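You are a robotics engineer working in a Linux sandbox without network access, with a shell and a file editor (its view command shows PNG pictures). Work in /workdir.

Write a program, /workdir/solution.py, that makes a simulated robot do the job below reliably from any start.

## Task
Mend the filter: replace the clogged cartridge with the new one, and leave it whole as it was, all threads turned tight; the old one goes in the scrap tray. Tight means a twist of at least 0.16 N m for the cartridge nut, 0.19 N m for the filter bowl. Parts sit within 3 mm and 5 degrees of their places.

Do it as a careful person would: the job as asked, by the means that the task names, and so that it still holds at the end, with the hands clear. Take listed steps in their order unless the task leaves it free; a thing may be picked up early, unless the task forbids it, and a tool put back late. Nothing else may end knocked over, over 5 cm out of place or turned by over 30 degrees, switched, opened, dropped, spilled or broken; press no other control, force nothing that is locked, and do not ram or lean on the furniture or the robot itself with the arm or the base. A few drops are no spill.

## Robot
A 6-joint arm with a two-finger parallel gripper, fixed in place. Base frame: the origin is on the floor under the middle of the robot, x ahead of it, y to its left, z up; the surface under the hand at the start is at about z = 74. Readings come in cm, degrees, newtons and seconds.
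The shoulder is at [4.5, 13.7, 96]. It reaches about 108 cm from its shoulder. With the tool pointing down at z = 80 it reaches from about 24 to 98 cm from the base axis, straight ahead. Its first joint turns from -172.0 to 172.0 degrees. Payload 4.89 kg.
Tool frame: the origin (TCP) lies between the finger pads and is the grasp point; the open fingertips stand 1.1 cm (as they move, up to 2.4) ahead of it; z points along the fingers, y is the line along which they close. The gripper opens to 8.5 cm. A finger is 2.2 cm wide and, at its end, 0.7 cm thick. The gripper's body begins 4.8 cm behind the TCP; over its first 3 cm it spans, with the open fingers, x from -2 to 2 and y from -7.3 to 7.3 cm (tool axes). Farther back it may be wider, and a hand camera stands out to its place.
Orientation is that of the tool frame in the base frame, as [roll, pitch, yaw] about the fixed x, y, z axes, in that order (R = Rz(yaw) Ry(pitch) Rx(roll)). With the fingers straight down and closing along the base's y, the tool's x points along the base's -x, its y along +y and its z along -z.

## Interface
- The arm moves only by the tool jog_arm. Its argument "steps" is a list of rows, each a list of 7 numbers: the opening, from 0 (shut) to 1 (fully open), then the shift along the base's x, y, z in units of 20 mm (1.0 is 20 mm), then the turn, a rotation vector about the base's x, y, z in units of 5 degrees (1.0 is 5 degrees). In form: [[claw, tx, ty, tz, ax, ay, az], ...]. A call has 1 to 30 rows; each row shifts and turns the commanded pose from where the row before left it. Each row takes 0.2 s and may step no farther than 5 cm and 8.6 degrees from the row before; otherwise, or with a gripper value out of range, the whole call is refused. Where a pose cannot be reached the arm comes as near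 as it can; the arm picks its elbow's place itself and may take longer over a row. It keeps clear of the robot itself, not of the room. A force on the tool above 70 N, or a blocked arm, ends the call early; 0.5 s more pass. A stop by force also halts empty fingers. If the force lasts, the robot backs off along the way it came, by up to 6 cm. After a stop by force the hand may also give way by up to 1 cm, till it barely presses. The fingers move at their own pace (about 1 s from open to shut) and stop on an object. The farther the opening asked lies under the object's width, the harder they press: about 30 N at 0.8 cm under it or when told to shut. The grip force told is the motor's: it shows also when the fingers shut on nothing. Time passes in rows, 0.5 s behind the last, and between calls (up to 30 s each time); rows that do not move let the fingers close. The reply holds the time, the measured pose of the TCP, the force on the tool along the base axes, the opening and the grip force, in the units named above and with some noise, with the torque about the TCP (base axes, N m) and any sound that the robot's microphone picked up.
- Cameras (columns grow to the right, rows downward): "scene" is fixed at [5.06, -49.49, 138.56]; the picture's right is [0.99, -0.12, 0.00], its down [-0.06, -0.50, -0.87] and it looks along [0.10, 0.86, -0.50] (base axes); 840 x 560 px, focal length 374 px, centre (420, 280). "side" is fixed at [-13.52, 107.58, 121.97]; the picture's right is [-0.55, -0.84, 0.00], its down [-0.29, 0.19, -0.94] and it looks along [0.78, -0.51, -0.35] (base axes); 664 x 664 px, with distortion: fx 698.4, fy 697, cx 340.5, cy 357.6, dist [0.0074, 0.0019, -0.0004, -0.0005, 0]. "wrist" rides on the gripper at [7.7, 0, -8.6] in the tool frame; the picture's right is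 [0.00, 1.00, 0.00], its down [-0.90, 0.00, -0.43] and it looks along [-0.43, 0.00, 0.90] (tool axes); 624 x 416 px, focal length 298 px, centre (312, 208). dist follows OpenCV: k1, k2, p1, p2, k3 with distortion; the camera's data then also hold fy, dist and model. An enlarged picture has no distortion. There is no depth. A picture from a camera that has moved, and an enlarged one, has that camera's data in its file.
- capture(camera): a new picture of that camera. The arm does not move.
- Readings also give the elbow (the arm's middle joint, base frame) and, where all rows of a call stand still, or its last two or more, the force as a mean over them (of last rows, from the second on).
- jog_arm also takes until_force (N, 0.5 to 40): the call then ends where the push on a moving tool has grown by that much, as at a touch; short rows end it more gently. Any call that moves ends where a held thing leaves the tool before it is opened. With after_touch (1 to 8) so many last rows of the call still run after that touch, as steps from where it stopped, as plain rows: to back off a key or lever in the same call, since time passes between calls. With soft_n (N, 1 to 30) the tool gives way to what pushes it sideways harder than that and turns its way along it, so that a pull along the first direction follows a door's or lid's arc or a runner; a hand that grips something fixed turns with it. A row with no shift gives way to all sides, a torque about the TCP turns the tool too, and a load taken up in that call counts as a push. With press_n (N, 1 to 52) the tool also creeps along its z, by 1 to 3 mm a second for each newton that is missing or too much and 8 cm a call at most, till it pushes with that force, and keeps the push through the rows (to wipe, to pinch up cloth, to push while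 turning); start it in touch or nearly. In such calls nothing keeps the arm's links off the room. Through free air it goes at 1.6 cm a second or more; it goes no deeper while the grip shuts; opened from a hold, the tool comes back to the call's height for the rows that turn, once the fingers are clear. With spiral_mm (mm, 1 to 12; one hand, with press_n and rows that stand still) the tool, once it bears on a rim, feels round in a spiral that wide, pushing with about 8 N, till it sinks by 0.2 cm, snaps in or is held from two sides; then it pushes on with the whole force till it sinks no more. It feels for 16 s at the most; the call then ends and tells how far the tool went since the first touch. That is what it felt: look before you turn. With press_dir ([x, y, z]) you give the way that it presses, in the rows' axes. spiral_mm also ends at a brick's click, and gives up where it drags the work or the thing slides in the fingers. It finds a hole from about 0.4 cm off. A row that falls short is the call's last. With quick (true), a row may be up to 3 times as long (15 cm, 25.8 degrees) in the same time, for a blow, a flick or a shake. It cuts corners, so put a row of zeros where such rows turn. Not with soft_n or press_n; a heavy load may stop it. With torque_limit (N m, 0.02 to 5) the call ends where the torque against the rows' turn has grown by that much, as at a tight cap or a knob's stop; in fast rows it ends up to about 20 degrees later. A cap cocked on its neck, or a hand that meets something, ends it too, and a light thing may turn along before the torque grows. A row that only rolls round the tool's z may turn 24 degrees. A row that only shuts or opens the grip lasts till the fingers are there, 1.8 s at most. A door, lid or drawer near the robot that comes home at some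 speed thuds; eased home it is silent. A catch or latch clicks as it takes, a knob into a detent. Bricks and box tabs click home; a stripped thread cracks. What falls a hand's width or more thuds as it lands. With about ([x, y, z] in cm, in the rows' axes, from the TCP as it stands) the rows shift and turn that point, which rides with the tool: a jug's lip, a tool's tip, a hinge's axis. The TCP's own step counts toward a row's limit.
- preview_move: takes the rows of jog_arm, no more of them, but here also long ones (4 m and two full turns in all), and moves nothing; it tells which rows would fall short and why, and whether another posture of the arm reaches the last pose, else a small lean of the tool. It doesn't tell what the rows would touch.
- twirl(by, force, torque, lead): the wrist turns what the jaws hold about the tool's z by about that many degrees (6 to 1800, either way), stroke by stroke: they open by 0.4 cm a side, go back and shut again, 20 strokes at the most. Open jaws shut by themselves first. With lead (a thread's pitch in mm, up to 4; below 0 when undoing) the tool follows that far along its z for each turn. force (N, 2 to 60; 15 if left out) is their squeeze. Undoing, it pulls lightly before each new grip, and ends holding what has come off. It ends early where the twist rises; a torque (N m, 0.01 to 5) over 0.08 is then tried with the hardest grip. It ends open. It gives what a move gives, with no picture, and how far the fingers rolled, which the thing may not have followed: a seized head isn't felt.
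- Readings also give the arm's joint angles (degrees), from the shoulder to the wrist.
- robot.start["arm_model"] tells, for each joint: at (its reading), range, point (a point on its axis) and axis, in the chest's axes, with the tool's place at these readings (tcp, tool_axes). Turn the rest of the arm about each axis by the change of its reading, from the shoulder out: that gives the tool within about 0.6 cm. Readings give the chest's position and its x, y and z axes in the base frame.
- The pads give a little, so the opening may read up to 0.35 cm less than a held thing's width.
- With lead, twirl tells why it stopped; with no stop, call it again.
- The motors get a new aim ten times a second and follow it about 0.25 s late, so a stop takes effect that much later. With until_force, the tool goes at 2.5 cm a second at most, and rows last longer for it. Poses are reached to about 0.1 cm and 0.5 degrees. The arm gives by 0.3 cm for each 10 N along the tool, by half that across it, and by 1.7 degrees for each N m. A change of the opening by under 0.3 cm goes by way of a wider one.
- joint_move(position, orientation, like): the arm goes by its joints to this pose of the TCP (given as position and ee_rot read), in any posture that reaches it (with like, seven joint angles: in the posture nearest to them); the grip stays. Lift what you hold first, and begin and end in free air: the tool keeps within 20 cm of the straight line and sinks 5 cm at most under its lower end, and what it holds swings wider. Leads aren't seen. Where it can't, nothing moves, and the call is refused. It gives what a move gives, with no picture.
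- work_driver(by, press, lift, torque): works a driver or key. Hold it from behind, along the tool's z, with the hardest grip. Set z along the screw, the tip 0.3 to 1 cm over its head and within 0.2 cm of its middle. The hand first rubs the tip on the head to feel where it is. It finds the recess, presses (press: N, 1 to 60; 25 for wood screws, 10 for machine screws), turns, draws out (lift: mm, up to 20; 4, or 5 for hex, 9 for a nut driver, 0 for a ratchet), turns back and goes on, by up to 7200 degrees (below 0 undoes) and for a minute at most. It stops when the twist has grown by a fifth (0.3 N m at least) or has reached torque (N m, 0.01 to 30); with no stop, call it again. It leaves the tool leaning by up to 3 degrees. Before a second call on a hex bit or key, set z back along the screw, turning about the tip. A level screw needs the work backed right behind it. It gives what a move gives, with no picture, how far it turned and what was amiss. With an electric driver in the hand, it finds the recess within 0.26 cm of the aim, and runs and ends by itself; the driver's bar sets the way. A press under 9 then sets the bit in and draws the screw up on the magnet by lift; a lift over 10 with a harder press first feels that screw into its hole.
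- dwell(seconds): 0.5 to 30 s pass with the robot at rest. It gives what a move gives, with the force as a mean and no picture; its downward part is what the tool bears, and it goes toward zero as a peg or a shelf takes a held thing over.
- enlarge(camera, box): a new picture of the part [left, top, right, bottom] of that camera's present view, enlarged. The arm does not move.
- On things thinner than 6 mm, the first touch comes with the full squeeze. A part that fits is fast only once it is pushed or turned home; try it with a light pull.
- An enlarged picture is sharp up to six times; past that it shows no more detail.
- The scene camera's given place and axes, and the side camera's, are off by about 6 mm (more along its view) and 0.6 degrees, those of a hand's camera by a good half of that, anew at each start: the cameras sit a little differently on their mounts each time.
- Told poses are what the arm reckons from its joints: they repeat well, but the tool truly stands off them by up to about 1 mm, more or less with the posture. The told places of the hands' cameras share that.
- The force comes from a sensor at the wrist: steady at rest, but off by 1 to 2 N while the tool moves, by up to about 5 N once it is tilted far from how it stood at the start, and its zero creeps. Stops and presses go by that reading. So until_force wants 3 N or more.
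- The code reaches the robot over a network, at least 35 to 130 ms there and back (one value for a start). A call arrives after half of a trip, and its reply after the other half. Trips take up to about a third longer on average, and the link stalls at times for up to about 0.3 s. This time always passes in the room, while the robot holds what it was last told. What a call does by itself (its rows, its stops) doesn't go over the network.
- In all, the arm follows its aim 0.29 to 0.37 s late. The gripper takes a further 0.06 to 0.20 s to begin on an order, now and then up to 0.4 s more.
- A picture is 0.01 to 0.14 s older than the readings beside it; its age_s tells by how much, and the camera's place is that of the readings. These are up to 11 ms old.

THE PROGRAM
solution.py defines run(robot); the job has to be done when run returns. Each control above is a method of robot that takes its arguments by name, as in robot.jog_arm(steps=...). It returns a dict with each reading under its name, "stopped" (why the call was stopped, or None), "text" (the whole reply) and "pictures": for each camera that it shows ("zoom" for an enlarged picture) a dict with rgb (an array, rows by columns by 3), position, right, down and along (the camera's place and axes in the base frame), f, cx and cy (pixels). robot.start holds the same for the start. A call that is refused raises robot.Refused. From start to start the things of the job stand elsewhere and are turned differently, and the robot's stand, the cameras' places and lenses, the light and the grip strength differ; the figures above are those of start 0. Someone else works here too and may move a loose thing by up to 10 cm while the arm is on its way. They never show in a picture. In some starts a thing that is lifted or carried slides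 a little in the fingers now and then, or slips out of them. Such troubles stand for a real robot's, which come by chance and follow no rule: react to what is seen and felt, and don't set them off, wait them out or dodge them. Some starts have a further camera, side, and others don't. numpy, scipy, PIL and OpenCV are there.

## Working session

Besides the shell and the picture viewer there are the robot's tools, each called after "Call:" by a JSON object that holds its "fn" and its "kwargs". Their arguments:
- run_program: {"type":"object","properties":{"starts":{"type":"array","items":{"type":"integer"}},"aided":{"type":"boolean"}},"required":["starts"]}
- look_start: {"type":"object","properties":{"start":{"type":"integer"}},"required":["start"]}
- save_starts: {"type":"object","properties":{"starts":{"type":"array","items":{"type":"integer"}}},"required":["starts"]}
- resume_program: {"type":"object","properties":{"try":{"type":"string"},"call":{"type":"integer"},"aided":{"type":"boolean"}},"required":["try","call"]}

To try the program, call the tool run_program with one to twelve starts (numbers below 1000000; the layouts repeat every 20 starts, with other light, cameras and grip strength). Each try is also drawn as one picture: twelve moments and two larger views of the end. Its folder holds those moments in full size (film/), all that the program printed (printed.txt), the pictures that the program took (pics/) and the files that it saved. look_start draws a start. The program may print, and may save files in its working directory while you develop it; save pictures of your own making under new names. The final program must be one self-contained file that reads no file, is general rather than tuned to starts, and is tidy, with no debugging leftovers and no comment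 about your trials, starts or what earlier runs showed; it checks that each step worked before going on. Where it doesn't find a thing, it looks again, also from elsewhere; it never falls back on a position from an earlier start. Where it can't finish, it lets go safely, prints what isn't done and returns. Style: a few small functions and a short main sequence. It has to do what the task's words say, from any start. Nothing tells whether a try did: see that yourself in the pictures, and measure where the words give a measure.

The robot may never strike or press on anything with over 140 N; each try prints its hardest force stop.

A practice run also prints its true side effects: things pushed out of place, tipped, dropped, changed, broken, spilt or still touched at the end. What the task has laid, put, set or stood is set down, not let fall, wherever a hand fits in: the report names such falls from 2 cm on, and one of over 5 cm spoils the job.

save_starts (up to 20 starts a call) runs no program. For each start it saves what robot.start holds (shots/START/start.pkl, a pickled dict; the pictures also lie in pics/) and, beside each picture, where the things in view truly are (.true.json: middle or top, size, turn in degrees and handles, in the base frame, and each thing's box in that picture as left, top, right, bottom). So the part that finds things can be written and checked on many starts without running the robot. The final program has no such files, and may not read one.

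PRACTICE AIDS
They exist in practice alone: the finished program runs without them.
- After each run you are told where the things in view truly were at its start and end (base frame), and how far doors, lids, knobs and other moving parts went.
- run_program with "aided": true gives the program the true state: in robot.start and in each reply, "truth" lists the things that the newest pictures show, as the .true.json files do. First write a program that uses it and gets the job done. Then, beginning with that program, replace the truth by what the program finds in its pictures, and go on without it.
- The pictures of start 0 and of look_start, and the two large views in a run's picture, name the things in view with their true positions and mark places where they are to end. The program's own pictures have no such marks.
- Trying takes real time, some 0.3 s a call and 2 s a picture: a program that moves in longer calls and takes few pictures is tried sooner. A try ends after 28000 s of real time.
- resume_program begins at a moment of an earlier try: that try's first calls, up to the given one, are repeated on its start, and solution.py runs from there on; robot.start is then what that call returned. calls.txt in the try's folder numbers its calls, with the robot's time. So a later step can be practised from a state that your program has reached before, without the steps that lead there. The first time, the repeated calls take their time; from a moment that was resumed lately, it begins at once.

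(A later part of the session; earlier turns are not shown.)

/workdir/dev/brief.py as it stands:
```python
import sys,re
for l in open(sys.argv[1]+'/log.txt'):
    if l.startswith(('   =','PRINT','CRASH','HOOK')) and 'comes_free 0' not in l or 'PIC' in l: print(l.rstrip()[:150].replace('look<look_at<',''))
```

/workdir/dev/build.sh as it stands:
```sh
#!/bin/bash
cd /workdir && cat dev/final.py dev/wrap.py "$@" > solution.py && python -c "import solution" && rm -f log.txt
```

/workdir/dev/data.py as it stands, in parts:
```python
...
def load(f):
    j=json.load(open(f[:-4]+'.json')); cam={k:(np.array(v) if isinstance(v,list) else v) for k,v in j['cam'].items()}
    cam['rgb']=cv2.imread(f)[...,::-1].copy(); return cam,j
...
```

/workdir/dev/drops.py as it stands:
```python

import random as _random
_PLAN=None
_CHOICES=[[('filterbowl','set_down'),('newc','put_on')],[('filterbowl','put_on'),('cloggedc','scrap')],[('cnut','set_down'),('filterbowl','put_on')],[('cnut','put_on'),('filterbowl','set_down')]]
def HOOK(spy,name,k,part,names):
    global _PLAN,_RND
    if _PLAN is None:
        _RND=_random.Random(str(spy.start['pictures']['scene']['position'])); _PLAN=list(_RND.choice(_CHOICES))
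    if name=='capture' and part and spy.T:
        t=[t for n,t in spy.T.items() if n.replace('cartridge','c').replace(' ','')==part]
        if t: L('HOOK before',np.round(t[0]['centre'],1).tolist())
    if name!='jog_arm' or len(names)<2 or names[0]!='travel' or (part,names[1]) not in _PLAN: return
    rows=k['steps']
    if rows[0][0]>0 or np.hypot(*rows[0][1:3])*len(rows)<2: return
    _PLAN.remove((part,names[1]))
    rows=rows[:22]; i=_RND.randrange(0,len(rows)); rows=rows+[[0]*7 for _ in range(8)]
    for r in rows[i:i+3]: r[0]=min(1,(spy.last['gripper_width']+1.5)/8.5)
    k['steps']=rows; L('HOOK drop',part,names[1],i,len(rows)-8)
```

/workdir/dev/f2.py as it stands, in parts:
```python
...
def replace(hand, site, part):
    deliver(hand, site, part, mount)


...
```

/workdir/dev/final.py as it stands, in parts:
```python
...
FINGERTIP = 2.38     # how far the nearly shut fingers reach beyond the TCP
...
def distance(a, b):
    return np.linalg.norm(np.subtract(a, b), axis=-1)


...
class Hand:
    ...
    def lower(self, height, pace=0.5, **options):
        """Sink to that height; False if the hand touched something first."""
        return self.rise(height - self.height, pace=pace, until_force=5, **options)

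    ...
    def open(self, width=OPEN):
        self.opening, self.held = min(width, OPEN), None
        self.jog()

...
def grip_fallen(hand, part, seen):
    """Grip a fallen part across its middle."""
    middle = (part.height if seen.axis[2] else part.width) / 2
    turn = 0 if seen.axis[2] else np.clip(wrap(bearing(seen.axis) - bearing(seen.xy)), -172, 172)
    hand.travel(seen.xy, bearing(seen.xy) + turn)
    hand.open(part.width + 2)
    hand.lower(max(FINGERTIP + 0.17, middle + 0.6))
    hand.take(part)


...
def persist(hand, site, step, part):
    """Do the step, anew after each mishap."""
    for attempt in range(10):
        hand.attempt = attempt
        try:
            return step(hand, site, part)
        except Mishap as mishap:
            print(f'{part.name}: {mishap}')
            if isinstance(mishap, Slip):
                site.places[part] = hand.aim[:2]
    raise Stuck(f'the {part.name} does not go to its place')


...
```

```bash
cd /workdir; cat > dev/crop.py <<'EOF'
"""crop.py out ncols radius_cm run:call ...  crop round the true place of the part named in the file"""
import sys,glob,json,cv2,numpy as np
ims=[]
for a in sys.argv[4:]:
    run,n=a.split(':'); f=glob.glob(f'/workdir/runs/{run}/v_{int(n):03d}_*.png')[0]
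    im=cv2.imread(f); j=json.load(open(f[:-3]+'json')); c=j['cam']; part=f[:-4].split('_')[-1]
    t=[t for k,t in j['truth'].items() if k.replace('cartridge','c').replace(' ','')==part]
    p=np.array(t[0]['centre']) if t else np.r_[j['position'][:2],76]
    l=(p-c['position'])@np.array([c['right'],c['down'],c['along']]).T
    px=np.array([c['cx'],c['cy']])+c['f']*l[:2]/l[2]
    r=int(c['f']*float(sys.argv[3])/l[2])
    o=cv2.resize(cv2.getRectSubPix(im,(2*r,2*r),tuple(map(float,px))),(300,300),interpolation=cv2.INTER_CUBIC)
    cv2.putText(o,a[9:],(4,16),0,0.55,(0,0,255),2); ims.append(o)
n=int(sys.argv[2])
while len(ims)%n: ims.append(ims[0]*0)
cv2.imwrite(sys.argv[1],np.vstack([np.hstack(ims[i:i+n]) for i in range(0,len(ims),n)]))
EOF
for s in 240 241 244 248 251; do echo "== $s"; python dev/brief.py runs/027_start$s | awk '/HOOK drop/{n++} n>='$([ $s = 240 ] && echo 2 || echo 1) | sed 's/ cpu.*//; s/   = find_//; s/look<//; s/ PIC//' | head -36 | tr '\n' '|' | cut -c1-1700; echo; done
```

```text
== 240
HOOK drop filterbowl put_on 13 22|PRINT filter bowl: it slipped out of the fingers|PRINT filter bowl, on the filter: the fingers did not close on it|HOOK before [52.1, 40.0, 78.4]|341 filterbowl search<locate|part [0.38, [53.04, 40.74], [0.0, 0.0, 1.0]]|HOOK before [52.1, 40.0, 78.4]|343 filterbowl search<locate|part [0.52, [52.04, 40.59], [0.0, 0.0, 1.0]]|HOOK before [52.1, 40.0, 78.4]|345 filterbowl search<locate|part [0.52, [52.44, 39.99], [0.0, 0.0, 1.0]]|HOOK before [52.1, 40.0, 78.4]|347 filterbowl search<locate|part [0.36, [79.08, 76.79], [-0.71, -0.71, -0.0]]|HOOK before [52.1, 40.0, 78.4]|349 filterbowl search<locate|part [0.94, [52.41, 40.3], [0.0, 0.0, 1.0]]|HOOK before [52.1, 40.0, 78.4]|351 filterbowl see_below<pick_up|part [0.95, [52.32, 40.17], [0.0,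 0.0, 1.0]]|HOOK before [52.1, 40.0, 78.4]|353 filterbowl see_below<pick_up|part [0.81, [52.5, 40.25], [0.0, 0.0, 1.0]]|   = top_is_at 0.0|HOOK before [52.5, 40.2, 78.4]|369 filterbowl search<free_spot|spot [1.01, [40.99, 55.06], None]|PRINT filter bowl: the fingers did not close on it|HOOK before [52.5, 40.1, 78.4]|378 filterbowl search<locate|part [0.97, [52.36, 40.34], [0.0, 0.0, 1.0]]|HOOK before [52.5, 40.1, 78.4]|381 filterbowl see_below<pick_up|part [0.94, [52.6, 40.28], [0.0, 0.0, 1.0]]|HOOK before [52.5, 40.1, 78.4]|

== 241
HOOK drop cloggedc scrap 5 10|PRINT clogged cartridge: it slipped out of the fingers|HOOK before [68.2, 71.3, 75.7]|168 cloggedc search<find_tray|box [1.0, [52.3, 62.53], None]|HOOK before [68.2, 71.3, 75.7]|170 cloggedc search<locate|part [0.39, [68.5, 71.23], [1.0, 0.0, 0.0]]|HOOK before [68.2, 71.3, 75.7]|172 cloggedc search<locate|part [0.31, [67.85, 71.87], [1.0, 0.0, 0.0]]|HOOK before [68.2, 71.3, 75.7]|174 cloggedc search<locate|part [0.44, [67.55, 71.18], [1.0, 0.0, 0.0]]|HOOK before [68.2, 71.3, 75.7]|176 cloggedc search<locate|part [0.34, [67.9, 71.55], [0.97, -0.26, -0.0]]|HOOK before [68.2, 71.3, 75.7]|178 cloggedc search<locate|part [0.05, [66.12, 71.18], [0.97, -0.26, -0.0]]|HOOK before [68.2, 71.3, 75.7]|180 cloggedc search<locate|part [0.33, [67.52, 71.58], [0.0, 0.0, 1.0]]|HOOK before [68.2, 71.3, 75.7]|182 cloggedc search<locate|part [0.37, [67.44, 71.57], [0.97, -0.26, -0.0]]|HOOK before [68.2, 71.3, 75.7]|184 cloggedc search<locate|part [0.51, [68.17, 71.18], [1.0, 0.0, 0.0]]|HOOK before [68.2, 71.3, 75.7]|186 cloggedc search<locate|part [0.34, [67.84, 71.71], [1.0, 0.0, 0.0]]|HOOK before [68.2, 71.3, 75.7]|188 cloggedc search<locate|part [0.44, [67.97, 71.38], [1.0, 0.0, 0.0]]|HOOK before [68.2, 71.3, 75.7]|

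== 244
HOOK drop filterbowl set_down 2 20|PRINT filter bowl: it slipped out of the fingers|HOOK before [64.0, 43.9, 85.6]|73 filterbowl search<free_spot|spot [1.0, [57.56, 35.38], None]|HOOK before [64.0, 43.9, 85.6]|75 filterbowl search<locate|part [0.31, [62.05, 50.14], [-0.26, -0.97, -0.0]]|HOOK before [64.0, 43.9, 85.6]|77 filterbowl search<locate|part [0.27, [26.89, 27.03], [-0.71, 0.71, 0.0]]|HOOK before [64.0, 43.9, 85.6]|79 filterbowl search<locate|part [0.36, [76.64, 53.86], [0.87, 0.5, 0.0]]|HOOK before [64.0, 43.9, 85.6]|81 filterbowl search<locate|part [0.29, [87.23, 60.82], [0.71, -0.71, -0.0]]|HOOK before [64.0, 43.9, 85.6]|83 filterbowl search<locate|part [0.21, [19.77, 33.89], [0.0, 0.0, 1.0]]|HOOK before [64.0, 43.9, 85.6]|85 filterbowl search<locate|part [0.31, [60.55, 40.31], [-0.5, 0.87, 0.0]]|HOOK before [64.0, 43.9, 85.6]|87 filterbowl search<locate|part [0.27, [87.3, 60.83], [0.71, -0.71, -0.0]]|HOOK before [64.0, 43.9, 85.6]|89 filterbowl see_below<pick_up|part [0, None, None]|PRINT filter bowl: it is not where it was|HOOK before [64.0, 43.9, 85.6]|91 filterbowl search<free_spot|spot [1.01, [55.73, 36.09], None]|HOOK before [64.0, 43.9, 85.6]|93 filterbowl search<locate|part [0.28, [61.46, 39.47], [0.0, 0.0, 1.0]]|

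== 248
HOOK drop filterbowl set_down 2 20|PRINT filter bowl: it slipped out of the fingers|HOOK before [62.7, 35.1, 82.5]|74 filterbowl search<free_spot|spot [1.01, [53.21, 24.94], None]|HOOK before [62.7, 35.1, 82.5]|76 filterbowl search<locate|part [0.31, [81.55, 50.37], [0.87, -0.5, -0.0]]|HOOK before [62.7, 35.1, 82.5]|78 filterbowl search<locate|part [0.42, [21.41, 19.15], [-0.71, 0.71, 0.0]]|HOOK before [62.7, 35.1, 82.5]|80 filterbowl search<locate|part [0.6, [67.71, 37.89], [0.0, 0.0, 1.0]]|HOOK before [62.7, 35.1, 82.5]|82 filterbowl see_below<pick_up|part [0.04, [68.76, 32.17], [0.26, 0.97, 0.0]]|PRINT filter bowl: it is not where it was|HOOK before [62.7, 35.1, 82.5]|84 filterbowl search<free_spot|spot [1.01, [53.65, 23.85], None]|HOOK before [62.7, 35.1, 82.5]|86 filterbowl search<locate|part [0.24, [94.27, 40.8], [1.0, 0.0, 0.0]]|HOOK before [62.7, 35.1, 82.5]|88 filterbowl search<locate|part [0.3, [68.43, 38.15], [0.0, 0.0, 1.0]]|HOOK before [62.7, 35.1, 82.5]|90 filterbowl search<locate|part [0.28, [66.72, 59.54], [-0.87, 0.5, 0.0]]|HOOK before [62.7, 35.1, 82.5]|92 filterbowl search<locate|part [0.33, [80.09, 51.05], [-0.87, 0.5, 0.0]]|HOOK before [62.7, 35.1, 82.5]|94 filterbowl search<locate|part [0.28, [95.53, 43.22], [-0.97, 0.26, 0.0]]|

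== 251
HOOK drop cloggedc scrap 6 10|PRINT clogged cartridge: it slipped out of the fingers|HOOK before [57.1, 67.1, 77.5]|163 cloggedc search<find_tray|box [0.95, [56.08, 73.3], None]|HOOK before [57.1, 67.1, 77.5]|165 cloggedc search<locate|part [0.58, [56.47, 67.62], [0.0, 0.0, 1.0]]|HOOK before [57.1, 67.1, 77.5]|167 cloggedc search<locate|part [0.53, [57.54, 66.78], [-0.71, 0.71, 0.0]]|HOOK before [57.1, 67.1, 77.5]|169 cloggedc search<locate|part [0.26, [58.26, 67.58], [0.97, -0.26, -0.0]]|HOOK before [57.1, 67.1, 77.5]|171 cloggedc search<locate|part [0.41, [56.83, 67.74], [-0.71, 0.71, 0.0]]|HOOK before [57.1, 67.1, 77.5]|173 cloggedc search<locate|part [0.3, [57.32, 67.7], [0.97, -0.26, -0.0]]|HOOK before [57.1, 67.1, 77.5]|175 cloggedc search<locate|part [0.51, [57.3, 66.94], [-0.71, 0.71, 0.0]]|HOOK before [57.1, 67.1, 77.5]|177 cloggedc search<locate|part [0.36, [56.13, 68.54], [-0.71, 0.71, 0.0]]|HOOK before [54.7, 49.1, 76.7]|179 newc search<locate|part [0.92, [54.73, 48.92], [0.0, 0.0, 1.0]]|HOOK before [54.7, 49.1, 76.7]|181 newc see_below<pick_up|part [1.0, [54.81, 48.91], [0.0, 0.0, 1.0]]|HOOK before [52.4, 39.4, 76.7]|183 newc see_below<pick_up|part [0.01, [59.87, 51.91], [0.87, 0.5, 0.0]]|PRINT new cartridge: it is not where it was|
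```

```bash
cd /workdir; python dev/crop.py m.png 4 9 027_start240:351 027_start240:353 027_start241:170 027_start241:184 027_start244:75 027_start244:79 027_start248:76 027_start248:80 027_start251:165 027_start251:167 027_start251:171 027_start251:177; awk '$1>=354 && $1<=377' runs/027_start240/log.txt | cut -c1-210; grep -A3 "HOOK drop" runs/027_start244/log.txt | cut -c1-200;  grep -B2 -A3 "HOOK drop" runs/027_start248/log.txt | cut -c1-200; grep -m1 -B8 "not where" runs/027_start241/log.txt | cut -c1-200
```

```text
354 filterbowl pick_up<fetch<mount t724.3 p[52.54, 40.23, 85.83] r[-179.6, -0.1, -32.5] F[0.2, 0.9, 0.3] Tz0.02 w8.47 g0
355 filterbowl open<grip_crosswise<pick_up t725.4 p[52.53, 40.23, 85.82] r[-179.6, -0.1, -32.5] F[0.38, 0.86, 0.13] Tz0.01 w7.88 g0
356 filterbowl lower<grip_crosswise<pick_up t728.4 p[52.55, 40.27, 80.31] r[-179.6, -0.1, -32.5] F[-0.1, 0.7, -0.2] Tz0.03 w7.88 g0
357 filterbowl open<take<grip_crosswise t730.5 p[52.53, 40.25, 80.35] r[-179.7, -0.1, -32.5] F[0.23, 0.88, 0.38] Tz0.01 w5.56 g40
358 filterbowl open<grip_crosswise<pick_up t731.8 p[52.53, 40.25, 80.35] r[-179.7, -0.1, -32.5] F[0.65, 0.81, 0.11] Tz0.01 w7.44 g0
359 filterbowl grip_crosswise<pick_up<fetch t733.4 p[52.51, 40.34, 80.26] r[-179.9, -0.2, -122.8] F[0.4, 0.7, 0.3] Tz0.02 w7.44 g0
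360 filterbowl open<take<grip_crosswise t735.4 p[52.54, 40.33, 80.29] r[-179.9, -0.2, -122.7] F[0.1, 0.83, 0.54] Tz0.01 w5.47 g40
361 filterbowl open<pick_up<fetch t736.7 p[52.54, 40.33, 80.3] r[-179.9, -0.2, -122.7] F[0.14, 0.79, 0.23] Tz0.0 w7.48 g0
362 filterbowl top_is_at<pick_up<fetch t738.0 p[52.51, 40.29, 87.64] r[-179.9, -0.2, -122.7] F[0.8, -0.2, -0.7] Tz-0.01 w7.48 g0
363 filterbowl open<top_is_at<pick_up t739.7 p[52.52, 40.3, 87.62] r[-179.9, -0.2, -122.7] F[0.34, 0.13, -0.81] Tz-0.01 w1.88 g0
364 filterbowl lower<top_is_at<pick_up t744.7 p[52.55, 40.29, 84.38] r[-179.9, -0.2, -122.7] F[0.4, 0.4, 0.0] Tz0.02 w1.88 g0
365 filterbowl top_is_at<pick_up<fetch t745.6 p[52.56, 40.31, 85.85] r[-179.9, -0.2, -122.7] F[-0.3, 0.1, 0.2] Tz0.0 w1.88 g0
366 filterbowl travel<overlook<search t746.9 p[52.53, 40.3, 89.92] r[-179.9, -0.2, -122.7] F[0.4, 0.4, -0.4] Tz0.0 w1.88 g0
367 filterbowl travel<overlook<search t749.6 p[49.47, 43.9, 105.96] r[-179.8, -0.3, -48.5] F[0.0, 0.6, -0.5] Tz0.0 w1.88 g0
368 filterbowl open<look<search t751.5 p[49.52, 43.91, 106.01] r[-179.8, -0.3, -48.5] F[0.29, -0.23, -0.54] Tz0.0 w8.52 g0
369 filterbowl look<search<free_spot PIC
370 filterbowl travel<grip_fallen<tip t754.7 p[52.54, 40.14, 89.89] r[179.9, -0.3, -142.7] F[0.1, 0.9, -0.3] Tz0.02 w8.52 g0
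371 filterbowl open<grip_fallen<tip t755.8 p[52.53, 40.15, 89.9] r[179.9, -0.3, -142.6] F[0.07, 0.71, -0.45] Tz0.02 w7.44 g0
372 filterbowl lower<grip_fallen<tip t760.9 p[52.55, 40.15, 78.88] r[179.9, -0.3, -142.6] F[0.0, 0.3, -0.9] Tz0.01 w7.44 g0
373 filterbowl open<take<grip_fallen t762.9 p[52.55, 40.15, 78.92] r[179.9, -0.2, -142.6] F[-0.21, 1.04, 0.2] Tz0.01 w6.55 g37
374 filterbowl open<take<grip_fallen t764.0 p[52.55, 40.15, 78.92] r[179.9, -0.2, -142.6] F[-0.35, 1.05, 0.17] Tz0.0 w7.88 g0
375 filterbowl travel<overlook<search t766.3 p[52.5, 40.14, 89.85] r[179.9, -0.2, -142.6] F[0.0, 0.3, 0.1] Tz-0.01 w7.88 g0
376 filterbowl travel<overlook<search t769.4 p[52.39, 40.29, 106.07] r[-180.0, 0.0, 127.4] F[0.7, 0.6, -0.7] Tz0.0 w7.88 g0
377 filterbowl open<look<search t770.5 p[52.39, 40.3, 106.05] r[-180.0, 0.0, 127.4] F[0.49, 0.57, 0.27] Tz0.0 w8.47 g0
HOOK drop filterbowl set_down 2 20
70 filterbowl travel<set_down<park t126.8 p[57.82, 35.07, 93.84] r[179.8, 0.1, -149.1] F[-0.61, 0.0, -0.12] Tz0.01 w0.0 g29
71 filterbowl open<travel<set_down t128.7 p[57.82, 35.07, 93.84] r[179.8, 0.1, -149.1] F[-0.59, 0.07, -0.16] Tz0.02 w8.47 g0
PRINT filter bowl: it slipped out of the fingers
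   = comes_free 1.0 cpu0.0
70 filterbowl travel<set_down<park t138.3 p[62.87, 34.65, 93.83] r[-179.9, 0.1, -0.4] F[0.2, -0.1, -0.3] Tz-0.02 w5.4 g32
HOOK drop filterbowl set_down 2 20
71 filterbowl travel<set_down<park t144.7 p[53.54, 25.05, 93.83] r[-180.0, 0.0, -154.8] F[-0.13, 0.07, 0.51] Tz0.0 w0.0 g23
72 filterbowl open<travel<set_down t146.9 p[53.54, 25.05, 93.84] r[-180.0, 0.0, -154.8] F[-0.09, 0.11, 0.38] Tz-0.01 w8.52 g0
PRINT filter bowl: it slipped out of the fingers
195 cloggedc travel<overlook<search t384.3 p[59.28, 62.32, 106.0] r[179.7, 0.2, -133.8] F[-1.3, -1.4, -0.7] Tz0.0 w8.52 g0
HOOK before [68.2, 71.3, 75.7]
196 cloggedc look<search<locate PIC
   = find_part [0.35, [67.84, 71.41], [0.97, -0.26, -0.0]] cpu1.8
197 cloggedc travel<pick_up<fetch t388.9 p[64.22, 67.24, 96.72] r[-179.8, 0.2, -70.9] F[-0.4, 0.2, 0.8] Tz0.01 w8.52 g0 out of reach, approached as far as the arm can: row 9 (row 9: joint 3 at its end
HOOK before [68.2, 71.3, 75.7]
198 cloggedc look<see_below<pick_up PIC
   = find_part [0.42, [68.06, 71.25], [1.0, 0.0, 0.0]] cpu0.4
PRINT clogged cartridge: it is not where it was
```

View /workdir/m.png

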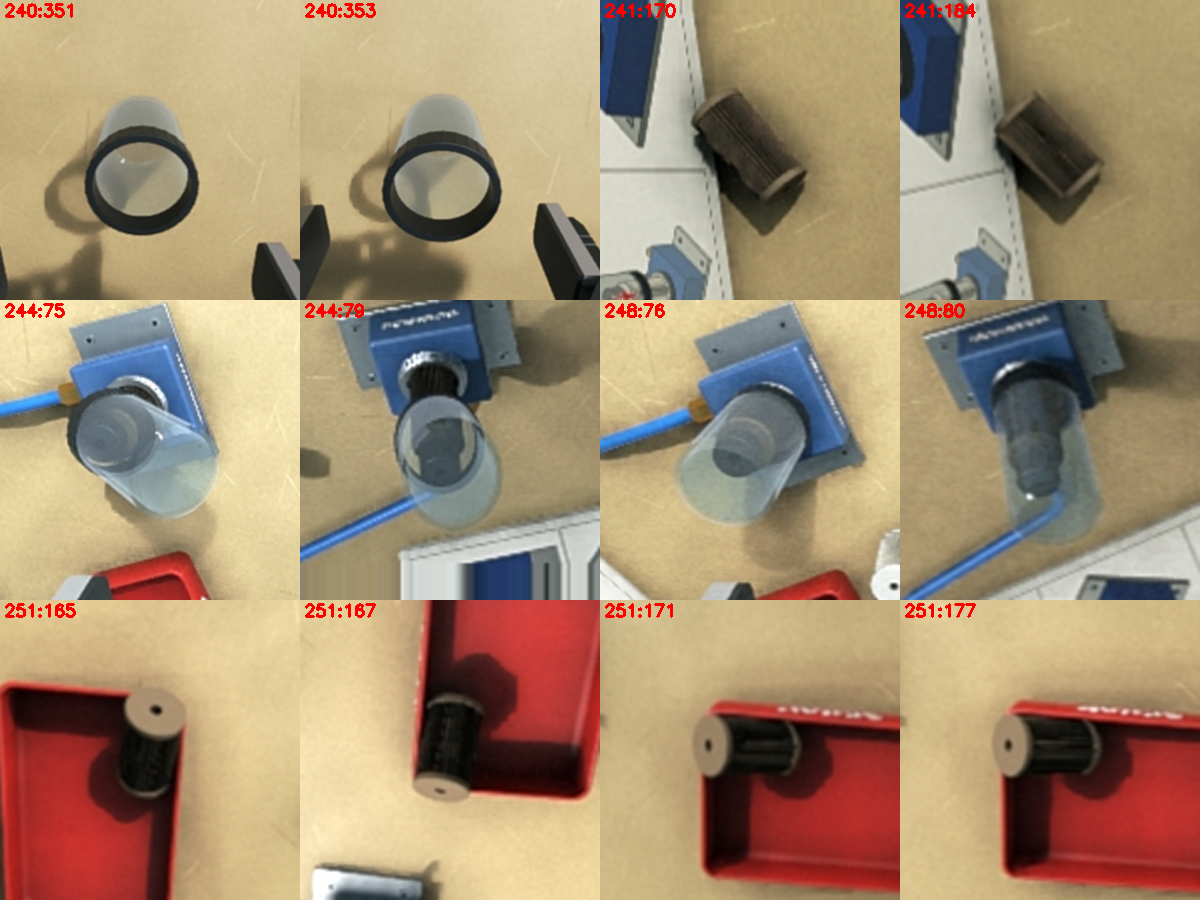

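```bash
cd /workdir/dev; python - <<'EOF'
s=open('final.py').read()
def rep(a,b,c=1):
    global s
    assert s.count(a)==c,(a,s.count(a))
    s=s.replace(a,b)
rep('''    """Grip a fallen part across its middle."""
    middle = (part.height if seen.axis[2] else part.width) / 2
''','''    """Grip a part that lies on its side, or stands on its head."""
''')
rep("    hand.lower(max(FINGERTIP + 0.17, middle + 0.6))\n","    hand.lower(part.grip if seen.axis[2] else max(FINGERTIP + 0.17, part.width / 2 + 0.6))\n")
rep('''                site.places[part] = hand.aim[:2]
''','''                site.places[part] = hand.aim[:2] if distance(hand.aim[:2], site.axis) > 10 else site.axis
''')
open('final.py','w').write(s)
s=open('drops.py').read()
rep("i=_RND.randrange(0,len(rows)); rows=rows+","i=_RND.randrange(0,len(rows)); rows=rows[:i+3]+")
rep("_CHOICES=[[('filterbowl','set_down'),('newc','put_on')],[('filterbowl','put_on'),('cloggedc','scrap')],","_CHOICES=[[('filterbowl','set_down'),('newc','put_on')],[('filterbowl','put_on'),('cloggedc','scrap')],[('cnut','put_on'),('newc','put_on')],")
open('drops.py','w').write(s)
EOF
./build.sh dev/drops.py
```

```text
(no output)
```

Call:
{"fn": "run_program", "kwargs": {"starts": [240,244,248,252,253,254,255,256,257,258,259,260], "aided": true}}

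```text
start 240: the program ran to its end; ended at 831 s after 388 calls; force stops 0; side effects: vf old was dropped, not set down; picture: runs/028_start240/film.png
truly, at the start (base frame, cm): new cartridge middle [59.7, 44.3, 76.7], turned 164.0 degrees; cartridge nut middle [62.9, 55.9, 83.8], turned -45.0 degrees; filter bowl middle [62.9, 55.9, 81.8], turned -45.0 degrees; clogged cartridge middle [62.9, 55.9, 80.1], turned -45.0 degrees; scrap top [52.3, 76.4, 74.4], turned -42.0 degrees
truly, at the end (base frame, cm): new cartridge middle [62.9, 55.9, 80.1], turned -102.0 degrees; cartridge nut middle [62.9, 55.9, 83.8], turned 45.0 degrees; filter bowl middle [62.9, 55.9, 81.8], turned 29.0 degrees; clogged cartridge middle [48.9, 79.6, 76.0], turned -74.0 degrees; scrap top [52.0, 76.5, 74.4], turned -43.0 degrees; scrap tray middle [52.0, 76.5, 75.7], turned -43.0 degrees
clogged cartridge: it slipped out of the fingers
filter bowl: it slipped out of the fingers
filter bowl, on the filter: the fingers did not close on it
filter bowl: it lay on its side

start 244: the program ran to its end; ended at 1215 s after 578 calls; force stops 0; side effects: none; picture: runs/028_start244/film.png
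truly, at the start (base frame, cm): new cartridge middle [84.3, 40.1, 76.7], turned 127.0 degrees; cartridge nut middle [66.5, 45.3, 83.8], turned -45.0 degrees; filter bowl middle [66.5, 45.3, 81.8], turned -45.0 degrees; clogged cartridge middle [66.5, 45.3, 80.1], turned -45.0 degrees; scrap top [55.8, 65.8, 74.4], turned -42.0 degrees; scrap tray middle [55.8, 65.8, 75.7], turned -42.0 degrees
truly, at the end (base frame, cm): new cartridge middle [66.5, 45.2, 80.1], turned 7.0 degrees; cartridge nut middle [66.4, 45.3, 83.8], turned -106.0 degrees; filter bowl middle [66.5, 45.3, 81.8], turned -126.0 degrees; clogged cartridge middle [56.0, 65.9, 77.1], turned -22.0 degrees; scrap top [55.8, 65.8, 74.4], turned -42.0 degrees; scrap tray middle [55.8, 65.8, 75.7], turned -42.0 degrees
cartridge nut: it slipped out of the fingers
cartridge nut, on the filter: the fingers did not close on it
cartridge nut: it stood on its head
cartridge nut: the fingers did not close on it
cartridge nut: it lay on its side
cartridge nut: it did not go on
cartridge nut: it lay on its side
filter bowl: it slipped out of the fingers
filter bowl: it lay on its side

start 248: the program ran to its end; ended at 924 s after 424 calls; force stops 0; side effects: none; picture: runs/028_start248/film.png
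truly, at the start (base frame, cm): new cartridge middle [50.4, 42.6, 76.7], turned 165.0 degrees; cartridge nut middle [62.9, 34.7, 83.8], turned -45.0 degrees; filter bowl middle [62.9, 34.7, 81.8], turned -45.0 degrees; clogged cartridge middle [62.9, 34.7, 80.1], turned -45.0 degrees; scrap top [52.3, 55.2, 74.4], turned -42.0 degrees
truly, at the end (base frame, cm): new cartridge middle [63.0, 34.7, 80.1], turned 34.0 degrees; cartridge nut middle [62.9, 34.7, 83.8], turned 59.0 degrees; filter bowl middle [62.9, 34.7, 81.8], turned 122.0 degrees; clogged cartridge middle [52.5, 55.5, 77.1], turned -18.0 degrees; scrap top [52.3, 55.2, 74.4], turned -42.0 degrees; scrap tray middle [52.3, 55.2, 75.7], turned -42.0 degrees
filter bowl: it slipped out of the fingers
new cartridge: it slipped out of the fingers
new cartridge, on the filter: the fingers did not close on it
new cartridge: it lay on its side

start 252: the program ran to its end; ended at 747 s after 370 calls; force stops 0; side effects: none; picture: runs/028_start252/film.png
truly, at the start (base frame, cm): new cartridge middle [55.5, 34.4, 76.7], turned -179.0 degrees; cartridge nut middle [70.0, 34.6, 83.8], turned -45.0 degrees; filter bowl middle [70.0, 34.6, 81.8], turned -45.0 degrees; clogged cartridge middle [70.0, 34.6, 80.1], turned -45.0 degrees; scrap top [59.4, 55.2, 74.4], turned -42.0 degrees
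truly, at the end (base frame, cm): new cartridge middle [70.0, 34.6, 80.1], turned 121.0 degrees; cartridge nut middle [98.9, 7.5, 75.3], turned 94.0 degrees; filter bowl middle [59.6, 23.0, 78.4], turned 15.0 degrees; clogged cartridge middle [59.5, 55.5, 77.1], turned -20.0 degrees
new cartridge: it slipped out of the fingers
new cartridge, on the filter: the fingers did not close on it
new cartridge: the fingers did not pass it
new cartridge: the fingers did not pass it
new cartridge: the fingers did not pass it
new cartridge: the fingers did not pass it
new cartridge: the fingers did not pass it
cartridge nut: it slipped out of the fingers
cartridge nut, on the filter: the fingers did not close on it
cartridge nut: it is not where it was
cartridge nut: it is not where it was
cartridge nut: it is not where it was
cartridge nut: it is not where it was
cartridge nut: it is not where it was
cartridge nut: it is not where it was
cartridge nut: it is not where it was
cartridge nut: it is not where it was
cartridge nut: it is not where it was
Stopped: the cartridge nut does not go to its place. Not done: mount the cartridge nut, mount the filter bowl

start 253: the program ran to its end; ended at 1194 s after 541 calls; force stops 0; side effects: none; picture: runs/028_start253/film.png
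truly, at the start (base frame, cm): new cartridge middle [62.2, 56.2, 76.7], turned -36.0 degrees; cartridge nut middle [55.9, 48.8, 83.8], turned -45.0 degrees; filter bowl middle [55.9, 48.8, 81.8], turned -45.0 degrees; clogged cartridge middle [55.9, 48.8, 80.1], turned -45.0 degrees; scrap top [45.3, 69.3, 74.4], turned -42.0 degrees
truly, at the end (base frame, cm): new cartridge middle [55.9, 48.8, 80.1], turned -127.0 degrees; cartridge nut middle [55.9, 48.8, 83.8], turned -155.0 degrees; filter bowl middle [55.9, 48.8, 81.8], turned 81.0 degrees; clogged cartridge middle [45.3, 69.5, 77.1], turned -22.0 degrees; scrap top [45.3, 69.3, 74.4], turned -42.0 degrees; scrap tray middle [45.3, 69.3, 75.7], turned -42.0 degrees
filter bowl: it slipped out of the fingers
cartridge nut: it slipped out of the fingers
cartridge nut, on the filter: the fingers did not close on it
cartridge nut: it stood on its head
cartridge nut: the fingers did not close on it
cartridge nut: the fingers did not close on it
cartridge nut: it lay on its side

start 254: the program ran to its end; ended at 823 s after 394 calls; force stops 0; side effects: none; picture: runs/028_start254/film.png
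truly, at the start (base frame, cm): new cartridge middle [82.9, 26.2, 76.7], turned -5.0 degrees; cartridge nut middle [70.0, 41.7, 83.8], turned -45.0 degrees; filter bowl middle [70.0, 41.7, 81.8], turned -45.0 degrees; clogged cartridge middle [70.0, 41.7, 80.1], turned -45.0 degrees; scrap top [59.4, 62.2, 74.4], turned -42.0 degrees
truly, at the end (base frame, cm): new cartridge middle [70.0, 41.7, 80.1], turned 126.0 degrees; cartridge nut middle [70.0, 41.7, 83.8], turned 44.0 degrees; filter bowl middle [70.0, 41.7, 81.8], turned -105.0 degrees; clogged cartridge middle [59.8, 62.4, 77.1], turned -27.0 degrees; scrap top [59.4, 62.2, 74.4], turned -42.0 degrees; scrap tray middle [59.4, 62.2, 75.7], turned -42.0 degrees
filter bowl: it slipped out of the fingers
new cartridge: it slipped out of the fingers

start 255: the program ran to its end; ended at 854 s after 414 calls; force stops 0; side effects: none; picture: runs/028_start255/film.png
truly, at the start (base frame, cm): new cartridge middle [66.0, 26.4, 76.7], turned 81.0 degrees; cartridge nut middle [55.9, 48.8, 83.8], turned -45.0 degrees; filter bowl middle [55.9, 48.8, 81.8], turned -45.0 degrees; clogged cartridge middle [55.9, 48.8, 80.1], turned -45.0 degrees; scrap top [45.3, 69.3, 74.4], turned -42.0 degrees
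truly, at the end (base frame, cm): new cartridge middle [55.8, 48.7, 80.1], turned -49.0 degrees; cartridge nut middle [55.9, 48.8, 83.8], turned 47.0 degrees; filter bowl middle [55.9, 48.8, 81.8], turned 109.0 degrees; clogged cartridge middle [45.5, 69.6, 77.1], turned -21.0 degrees; scrap top [45.3, 69.3, 74.4], turned -42.0 degrees; scrap tray middle [45.3, 69.3, 75.7], turned -42.0 degrees
filter bowl: it slipped out of the fingers
new cartridge: it slipped out of the fingers
new cartridge, on the filter: the fingers did not close on it

start 256: the program ran to its end; ended at 1208 s after 550 calls; force stops 0; side effects: none; picture: runs/028_start256/film.png
truly, at the start (base frame, cm): new cartridge middle [55.9, 30.1, 76.7], turned -74.0 degrees; cartridge nut middle [55.9, 41.7, 83.8], turned -45.0 degrees; filter bowl middle [55.9, 41.7, 81.8], turned -45.0 degrees; clogged cartridge middle [55.9, 41.7, 80.1], turned -45.0 degrees; scrap top [45.3, 62.2, 74.4], turned -42.0 degrees
truly, at the end (base frame, cm): new cartridge middle [55.9, 41.7, 80.1], turned 54.0 degrees; cartridge nut middle [55.9, 41.7, 83.8], turned -91.0 degrees; filter bowl middle [55.9, 41.7, 81.8], turned -153.0 degrees; clogged cartridge middle [45.4, 62.3, 77.1], turned -19.0 degrees; scrap top [45.3, 62.2, 74.4], turned -42.0 degrees; scrap tray middle [45.3, 62.2, 75.7], turned -42.0 degrees
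filter bowl: it slipped out of the fingers
filter bowl, on the filter: the fingers did not close on it
filter bowl: it lay on its side
cartridge nut: it slipped out of the fingers
cartridge nut, on the filter: the fingers did not close on it
cartridge nut: it lay on its side
cartridge nut: it stood on its head
cartridge nut: it lay on its side

start 257: the program ran to its end; ended at 901 s after 426 calls; force stops 0; side effects: none; picture: runs/028_start257/film.png
truly, at the start (base frame, cm): new cartridge middle [53.9, 35.6, 76.7], turned 38.0 degrees; cartridge nut middle [66.5, 45.3, 83.8], turned -45.0 degrees; filter bowl middle [66.5, 45.3, 81.8], turned -45.0 degrees; clogged cartridge middle [66.5, 45.3, 80.1], turned -45.0 degrees; scrap top [55.9, 65.8, 74.4], turned -42.0 degrees
truly, at the end (base frame, cm): new cartridge middle [66.5, 45.3, 80.1], turned -111.0 degrees; cartridge nut middle [66.5, 45.3, 83.8], turned 61.0 degrees; filter bowl middle [66.5, 45.3, 81.8], turned 175.0 degrees; clogged cartridge middle [56.0, 66.1, 77.1], turned -22.0 degrees; scrap top [55.8, 65.8, 74.4], turned -42.0 degrees; scrap tray middle [55.8, 65.8, 75.7], turned -42.0 degrees
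cartridge nut: it slipped out of the fingers
filter bowl: it slipped out of the fingers
filter bowl, on the filter: the fingers did not close on it
filter bowl: it lay on its side

start 258: the program ran to its end; ended at 870 s after 362 calls; force stops 0; side effects: none; picture: runs/028_start258/film.png
truly, at the start (base frame, cm): new cartridge middle [71.1, 23.9, 76.7], turned -98.0 degrees; cartridge nut middle [59.4, 45.3, 83.8], turned -45.0 degrees; filter bowl middle [59.4, 45.3, 81.8], turned -45.0 degrees; clogged cartridge middle [59.4, 45.3, 80.1], turned -45.0 degrees; scrap top [48.8, 65.8, 74.4], turned -42.0 degrees; scrap tray middle [48.8, 65.8, 75.7], turned -42.0 degrees
truly, at the end (base frame, cm): new cartridge middle [71.1, 23.9, 76.7], turned -98.0 degrees; cartridge nut middle [42.5, 48.2, 74.9], turned -107.0 degrees; filter bowl middle [49.1, 35.9, 78.4], turned -67.0 degrees; clogged cartridge middle [49.0, 66.1, 77.1], turned -21.0 degrees; scrap top [48.8, 65.8, 74.4], turned -42.0 degrees; scrap tray middle [48.8, 65.8, 75.7], turned -42.0 degrees; leaflet middle [69.1, 82.1, 87.3], turned -36.0 degrees
filter bowl: it slipped out of the fingers
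new cartridge: it is not where it was
new cartridge: it is not where it was
new cartridge: it is not where it was
new cartridge: it is not where it was
new cartridge: it is not where it was
new cartridge: it is not where it was
new cartridge: it is not where it was
new cartridge: it is not where it was
new cartridge: it is not where it was
new cartridge: it is not where it was
Stopped: the new cartridge does not go to its place. Not done: mount the new cartridge, mount the cartridge nut, mount the filter bowl

start 259: the program ran to its end; ended at 1042 s after 503 calls; force stops 0; side effects: none; picture: runs/028_start259/film.png
truly, at the start (base frame, cm): new cartridge middle [73.1, 40.5, 76.7], turned 40.0 degrees; cartridge nut middle [66.4, 52.4, 83.8], turned -45.0 degrees; filter bowl middle [66.4, 52.4, 81.8], turned -45.0 degrees; clogged cartridge middle [66.4, 52.4, 80.1], turned -45.0 degrees; scrap top [55.8, 72.9, 74.4], turned -42.0 degrees
truly, at the end (base frame, cm): new cartridge middle [66.5, 52.4, 80.1], turned -17.0 degrees; cartridge nut middle [66.4, 52.4, 83.8], turned -80.0 degrees; filter bowl middle [66.4, 52.4, 81.8], turned -169.0 degrees; clogged cartridge middle [56.0, 73.2, 77.1], turned -23.0 degrees; scrap top [55.8, 72.9, 74.4], turned -42.0 degrees; scrap tray middle [55.8, 72.9, 75.7], turned -42.0 degrees
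new cartridge: it slipped out of the fingers
new cartridge: it lay on its side
cartridge nut: it slipped out of the fingers
cartridge nut, on the filter: the fingers did not close on it
cartridge nut: it stood on its head
cartridge nut: the fingers did not close on it
cartridge nut: it lay on its side

start 260: the program ran to its end; ended at 829 s after 395 calls; force stops 0; side effects: none; picture: runs/028_start260/film.png
truly, at the start (base frame, cm): new cartridge middle [59.7, 44.3, 76.7], turned 164.0 degrees; cartridge nut middle [62.9, 55.9, 83.8], turned -45.0 degrees; filter bowl middle [62.9, 55.9, 81.8], turned -45.0 degrees; clogged cartridge middle [62.9, 55.9, 80.1], turned -45.0 degrees; scrap top [52.3, 76.4, 74.4], turned -42.0 degrees
truly, at the end (base frame, cm): new cartridge middle [63.0, 55.9, 80.1], turned -15.0 degrees; cartridge nut middle [62.9, 55.9, 83.8], turned 42.0 degrees; filter bowl middle [62.9, 55.9, 81.8], turned 111.0 degrees; clogged cartridge middle [52.4, 76.4, 76.0], turned -34.0 degrees; scrap top [52.3, 76.4, 74.4], turned -42.0 degrees; scrap tray middle [52.3, 76.4, 75.7], turned -42.0 degrees
clogged cartridge: it slipped out of the fingers
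filter bowl: it slipped out of the fingers
```

```bash
cd /workdir; python dev/brief.py runs/028_start258 | grep -v HOOK | sed 's/ cpu.*//; s/   = find_//; s/look<//; s/ PIC//' | awk '/newc/{f=1} f' | head -70 | tr '\n' '|' | cut -c1-2600; echo; python dev/crop.py m.png 4 8 $(ls runs/028_start258/v_*newc.png | head -8 | sed 's/.*v_0*\([0-9]*\)_.*/028_start258:\1/'); for s in 244 253 259; do echo == $s; grep -B7 "^PRINT cartridge nut: the fingers did not close" runs/028_start$s/log.txt | cut -c1-150; done
```

```text
29 newc search<locate|part [0.3, [71.39, 24.03], [0.0, 0.0, 1.0]]|31 newc search<locate|part [0.23, [79.78, 64.39], [0.0, 0.0, 1.0]]|33 newc search<locate|part [0.3, [71.44, 23.33], [0.0, 0.0, 1.0]]|35 newc search<locate|part [0.34, [79.65, 63.98], [0.0, 0.0, 1.0]]|37 newc search<locate|part [0.23, [80.7, 65.07], [0.71, 0.71, 0.0]]|39 newc search<locate|part [0.23, [63.71, 53.01], [0.71, -0.71, -0.0]]|41 newc search<locate|part [0.26, [80.67, 64.93], [0.71, 0.71, 0.0]]|43 filterbowl search<free_spot|spot [1.01, [48.74, 36.65], None]|   = comes_free 1.0|PRINT filter bowl: it slipped out of the fingers|84 filterbowl search<free_spot|spot [1.0, [49.19, 35.78], None]|   = comes_free 1.0|103 filterbowl park|part [0.84, [49.09, 36.13], [0.0, 0.0, 1.0]]|105 cnut search<free_spot|spot [1.02, [42.54, 48.13], None]|   = comes_free 1.0|177 cnut park|part [0.77, [42.78, 48.16], [0.0, 0.0, 1.0]]|179 cloggedc search<find_tray|box [1.0, [48.59, 66.06], None]|192 cloggedc scrap|box [0.9, [48.92, 66.04], None]|201 cloggedc search<find_tray|box [1.0, [48.84, 66.01], None]|203 newc search<locate|part [0.25, [78.44, 64.48], [0.87, -0.5, -0.0]]|205 newc search<locate|part [0.24, [78.95, 64.48], [0.87, -0.5, -0.0]]|207 newc search<locate|part [0.28, [80.38, 64.84], [0.87, 0.5, 0.0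]]|209 newc search<locate|part [0.29, [48.52, 88.02], [0.0, 1.0, 0.0]]|211 newc search<locate|part [0.25, [80.57, 64.69], [0.71, 0.71, 0.0]]|213 newc search<locate|part [0.24, [78.85, 64.5], [0.87, -0.5, -0.0]]|215 newc search<locate|part [0.28, [80.66, 64.91], [0.87, 0.5, 0.0]]|217 newc see_below<pick_up|part [0.16, [60.62, 77.4], [-0.71, 0.71, 0.0]]|PRINT new cartridge: it is not where it was|219 newc search<locate|part [0.19, [53.55, 83.78], [0.87, -0.5, -0.0]]|221 newc search<locate|part [0.27, [55.73, 49.92], [0.87, 0.5, 0.0]]|223 newc search<locate|part [0.23, [49.02, 85.77], [-0.87, 0.5, 0.0]]|225 newc search<locate|part [0.2, [75.26, 66.91], [0.71, -0.71, -0.0]]|227 newc search<locate|part [0.19, [48.23, 87.79], [0.0, 0.0, 1.0]]|229 newc search<locate|part [0.3, [56.02, 49.81], [0.71, 0.71, 0.0]]|231 newc search<locate|part [0.21, [77.6, 65.1], [0.87, -0.5, -0.0]]|233 newc see_below<pick_up|part [0.14, [53.96, 47.01], [0.71, 0.71, 0.0]]|PRINT new cartridge: it is not where it was|235 newc search<locate|part [0.28, [80.78, 64.87], [0.87, 0.5, 0.0]]|

== 244
210 cnut look<see_below<pick_up PIC
   = find_part [0.77, [43.89, 52.81], [0.0, 0.0, 1.0]] cpu0.3
211 cnut pick_up<fetch<park t389.6 p[43.9, 52.94, 78.76] r[179.9, -0.2, 20.0] F[0.0, 0.3, 0.1] Tz0.0 w8.51 g0
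212 cnut open<grip_crosswise<pick_up t391.0 p[43.9, 52.94, 78.76] r[179.9, -0.2, 20.0] F[0.01, 0.26, -0.07] Tz0.01 w4.83 g0
213 cnut lower<grip_crosswise<pick_up t392.6 p[43.93, 52.94, 76.54] r[179.8, -0.2, 20.0] F[-0.3, 0.0, -0.3] Tz0.01 w4.83 g0
214 cnut open<take<grip_crosswise t394.1 p[43.93, 52.93, 76.53] r[179.9, -0.2, 20.0] F[-0.34, -0.01, -0.18] Tz0.02 w2.77 g38
215 cnut open<take<grip_crosswise t395.3 p[43.93, 52.94, 76.54] r[179.9, -0.2, 20.0] F[-0.4, -0.03, -0.26] Tz0.03 w4.83 g0
PRINT cartridge nut: the fingers did not close on it
== 253
333 cnut look<see_below<pick_up PIC
   = find_part [0.75, [31.97, 55.96], [0.0, 0.0, 1.0]] cpu0.4
334 cnut pick_up<fetch<mount t703.7 p[32.01, 55.93, 78.72] r[-179.9, -0.4, 30.6] F[-0.2, 0.0, -0.1] Tz-0.03 w8.52 g0
335 cnut open<grip_crosswise<pick_up t705.3 p[32.02, 55.93, 78.72] r[-179.9, -0.4, 30.6] F[-0.11, -0.3, -0.04] Tz-0.01 w4.92 g0
336 cnut lower<grip_crosswise<pick_up t707.0 p[32.03, 55.94, 76.55] r[-179.9, -0.4, 30.6] F[0.3, -0.8, 0.5] Tz0.01 w4.92 g0
337 cnut open<take<grip_crosswise t708.6 p[32.03, 55.94, 76.54] r[-179.9, -0.4, 30.6] F[0.37, -0.9, 0.41] Tz0.01 w2.76 g36
338 cnut open<take<grip_crosswise t710.0 p[32.03, 55.94, 76.54] r[-179.9, -0.4, 30.6] F[0.37, -0.86, 0.41] Tz0.01 w4.84 g0
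PRINT cartridge nut: the fingers did not close on it
--
350 cnut look<search<free_spot PIC
   = find_spot [0.88, [39.19, 27.4], None] cpu0.0
351 cnut travel<grip_fallen<tip t742.2 p[31.97, 56.27, 90.0] r[180.0, -0.2, -135.1] F[0.4, -1.1, 0.5] Tz0.01 w8.52 g0
352 cnut open<grip_fallen<tip t743.8 p[31.96, 56.27, 89.99] r[179.9, -0.2, -135.1] F[0.34, -0.98, 0.34] Tz0.0 w4.52 g0
353 cnut lower<grip_fallen<tip t749.9 p[31.95, 56.25, 76.51] r[179.9, -0.2, -135.1] F[0.1, -0.4, 0.6] Tz0.0 w4.52 g0
354 cnut open<take<grip_fallen t751.7 p[31.95, 56.25, 76.51] r[179.9, -0.2, -135.1] F[0.31, -0.51, 0.56] Tz0.01 w0.0 g28
355 cnut open<take<grip_fallen t753.5 p[31.95, 56.25, 76.51] r[179.9, -0.2, -135.1] F[0.36, -0.51, 0.49] Tz0.0 w4.92 g0
PRINT cartridge nut: the fingers did not close on it
== 259
324 cnut look<see_below<pick_up PIC
   = find_part [0.84, [43.66, 60.38], [0.0, 0.0, 1.0]] cpu0.4
325 cnut pick_up<fetch<mount t640.7 p[43.72, 60.48, 78.83] r[-179.7, 0.0, 23.6] F[1.0, -0.2, 0.3] Tz0.0 w8.5 g0
326 cnut open<grip_crosswise<pick_up t642.2 p[43.72, 60.49, 78.83] r[-179.7, 0.0, 23.6] F[1.14, -0.19, 0.44] Tz0.01 w4.84 g0
327 cnut lower<grip_crosswise<pick_up t643.9 p[43.74, 60.5, 76.49] r[-179.7, 0.0, 23.6] F[0.8, -0.2, 0.5] Tz0.01 w4.84 g0
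328 cnut open<take<grip_crosswise t645.4 p[43.74, 60.51, 76.5] r[-179.7, 0.0, 23.6] F[0.58, -0.05, 0.34] Tz0.01 w2.77 g31
329 cnut open<take<grip_crosswise t646.7 p[43.74, 60.51, 76.5] r[-179.7, 0.0, 23.6] F[0.55, 0.06, 0.3] Tz-0.01 w4.84 g0
PRINT cartridge nut: the fingers did not close on it
```

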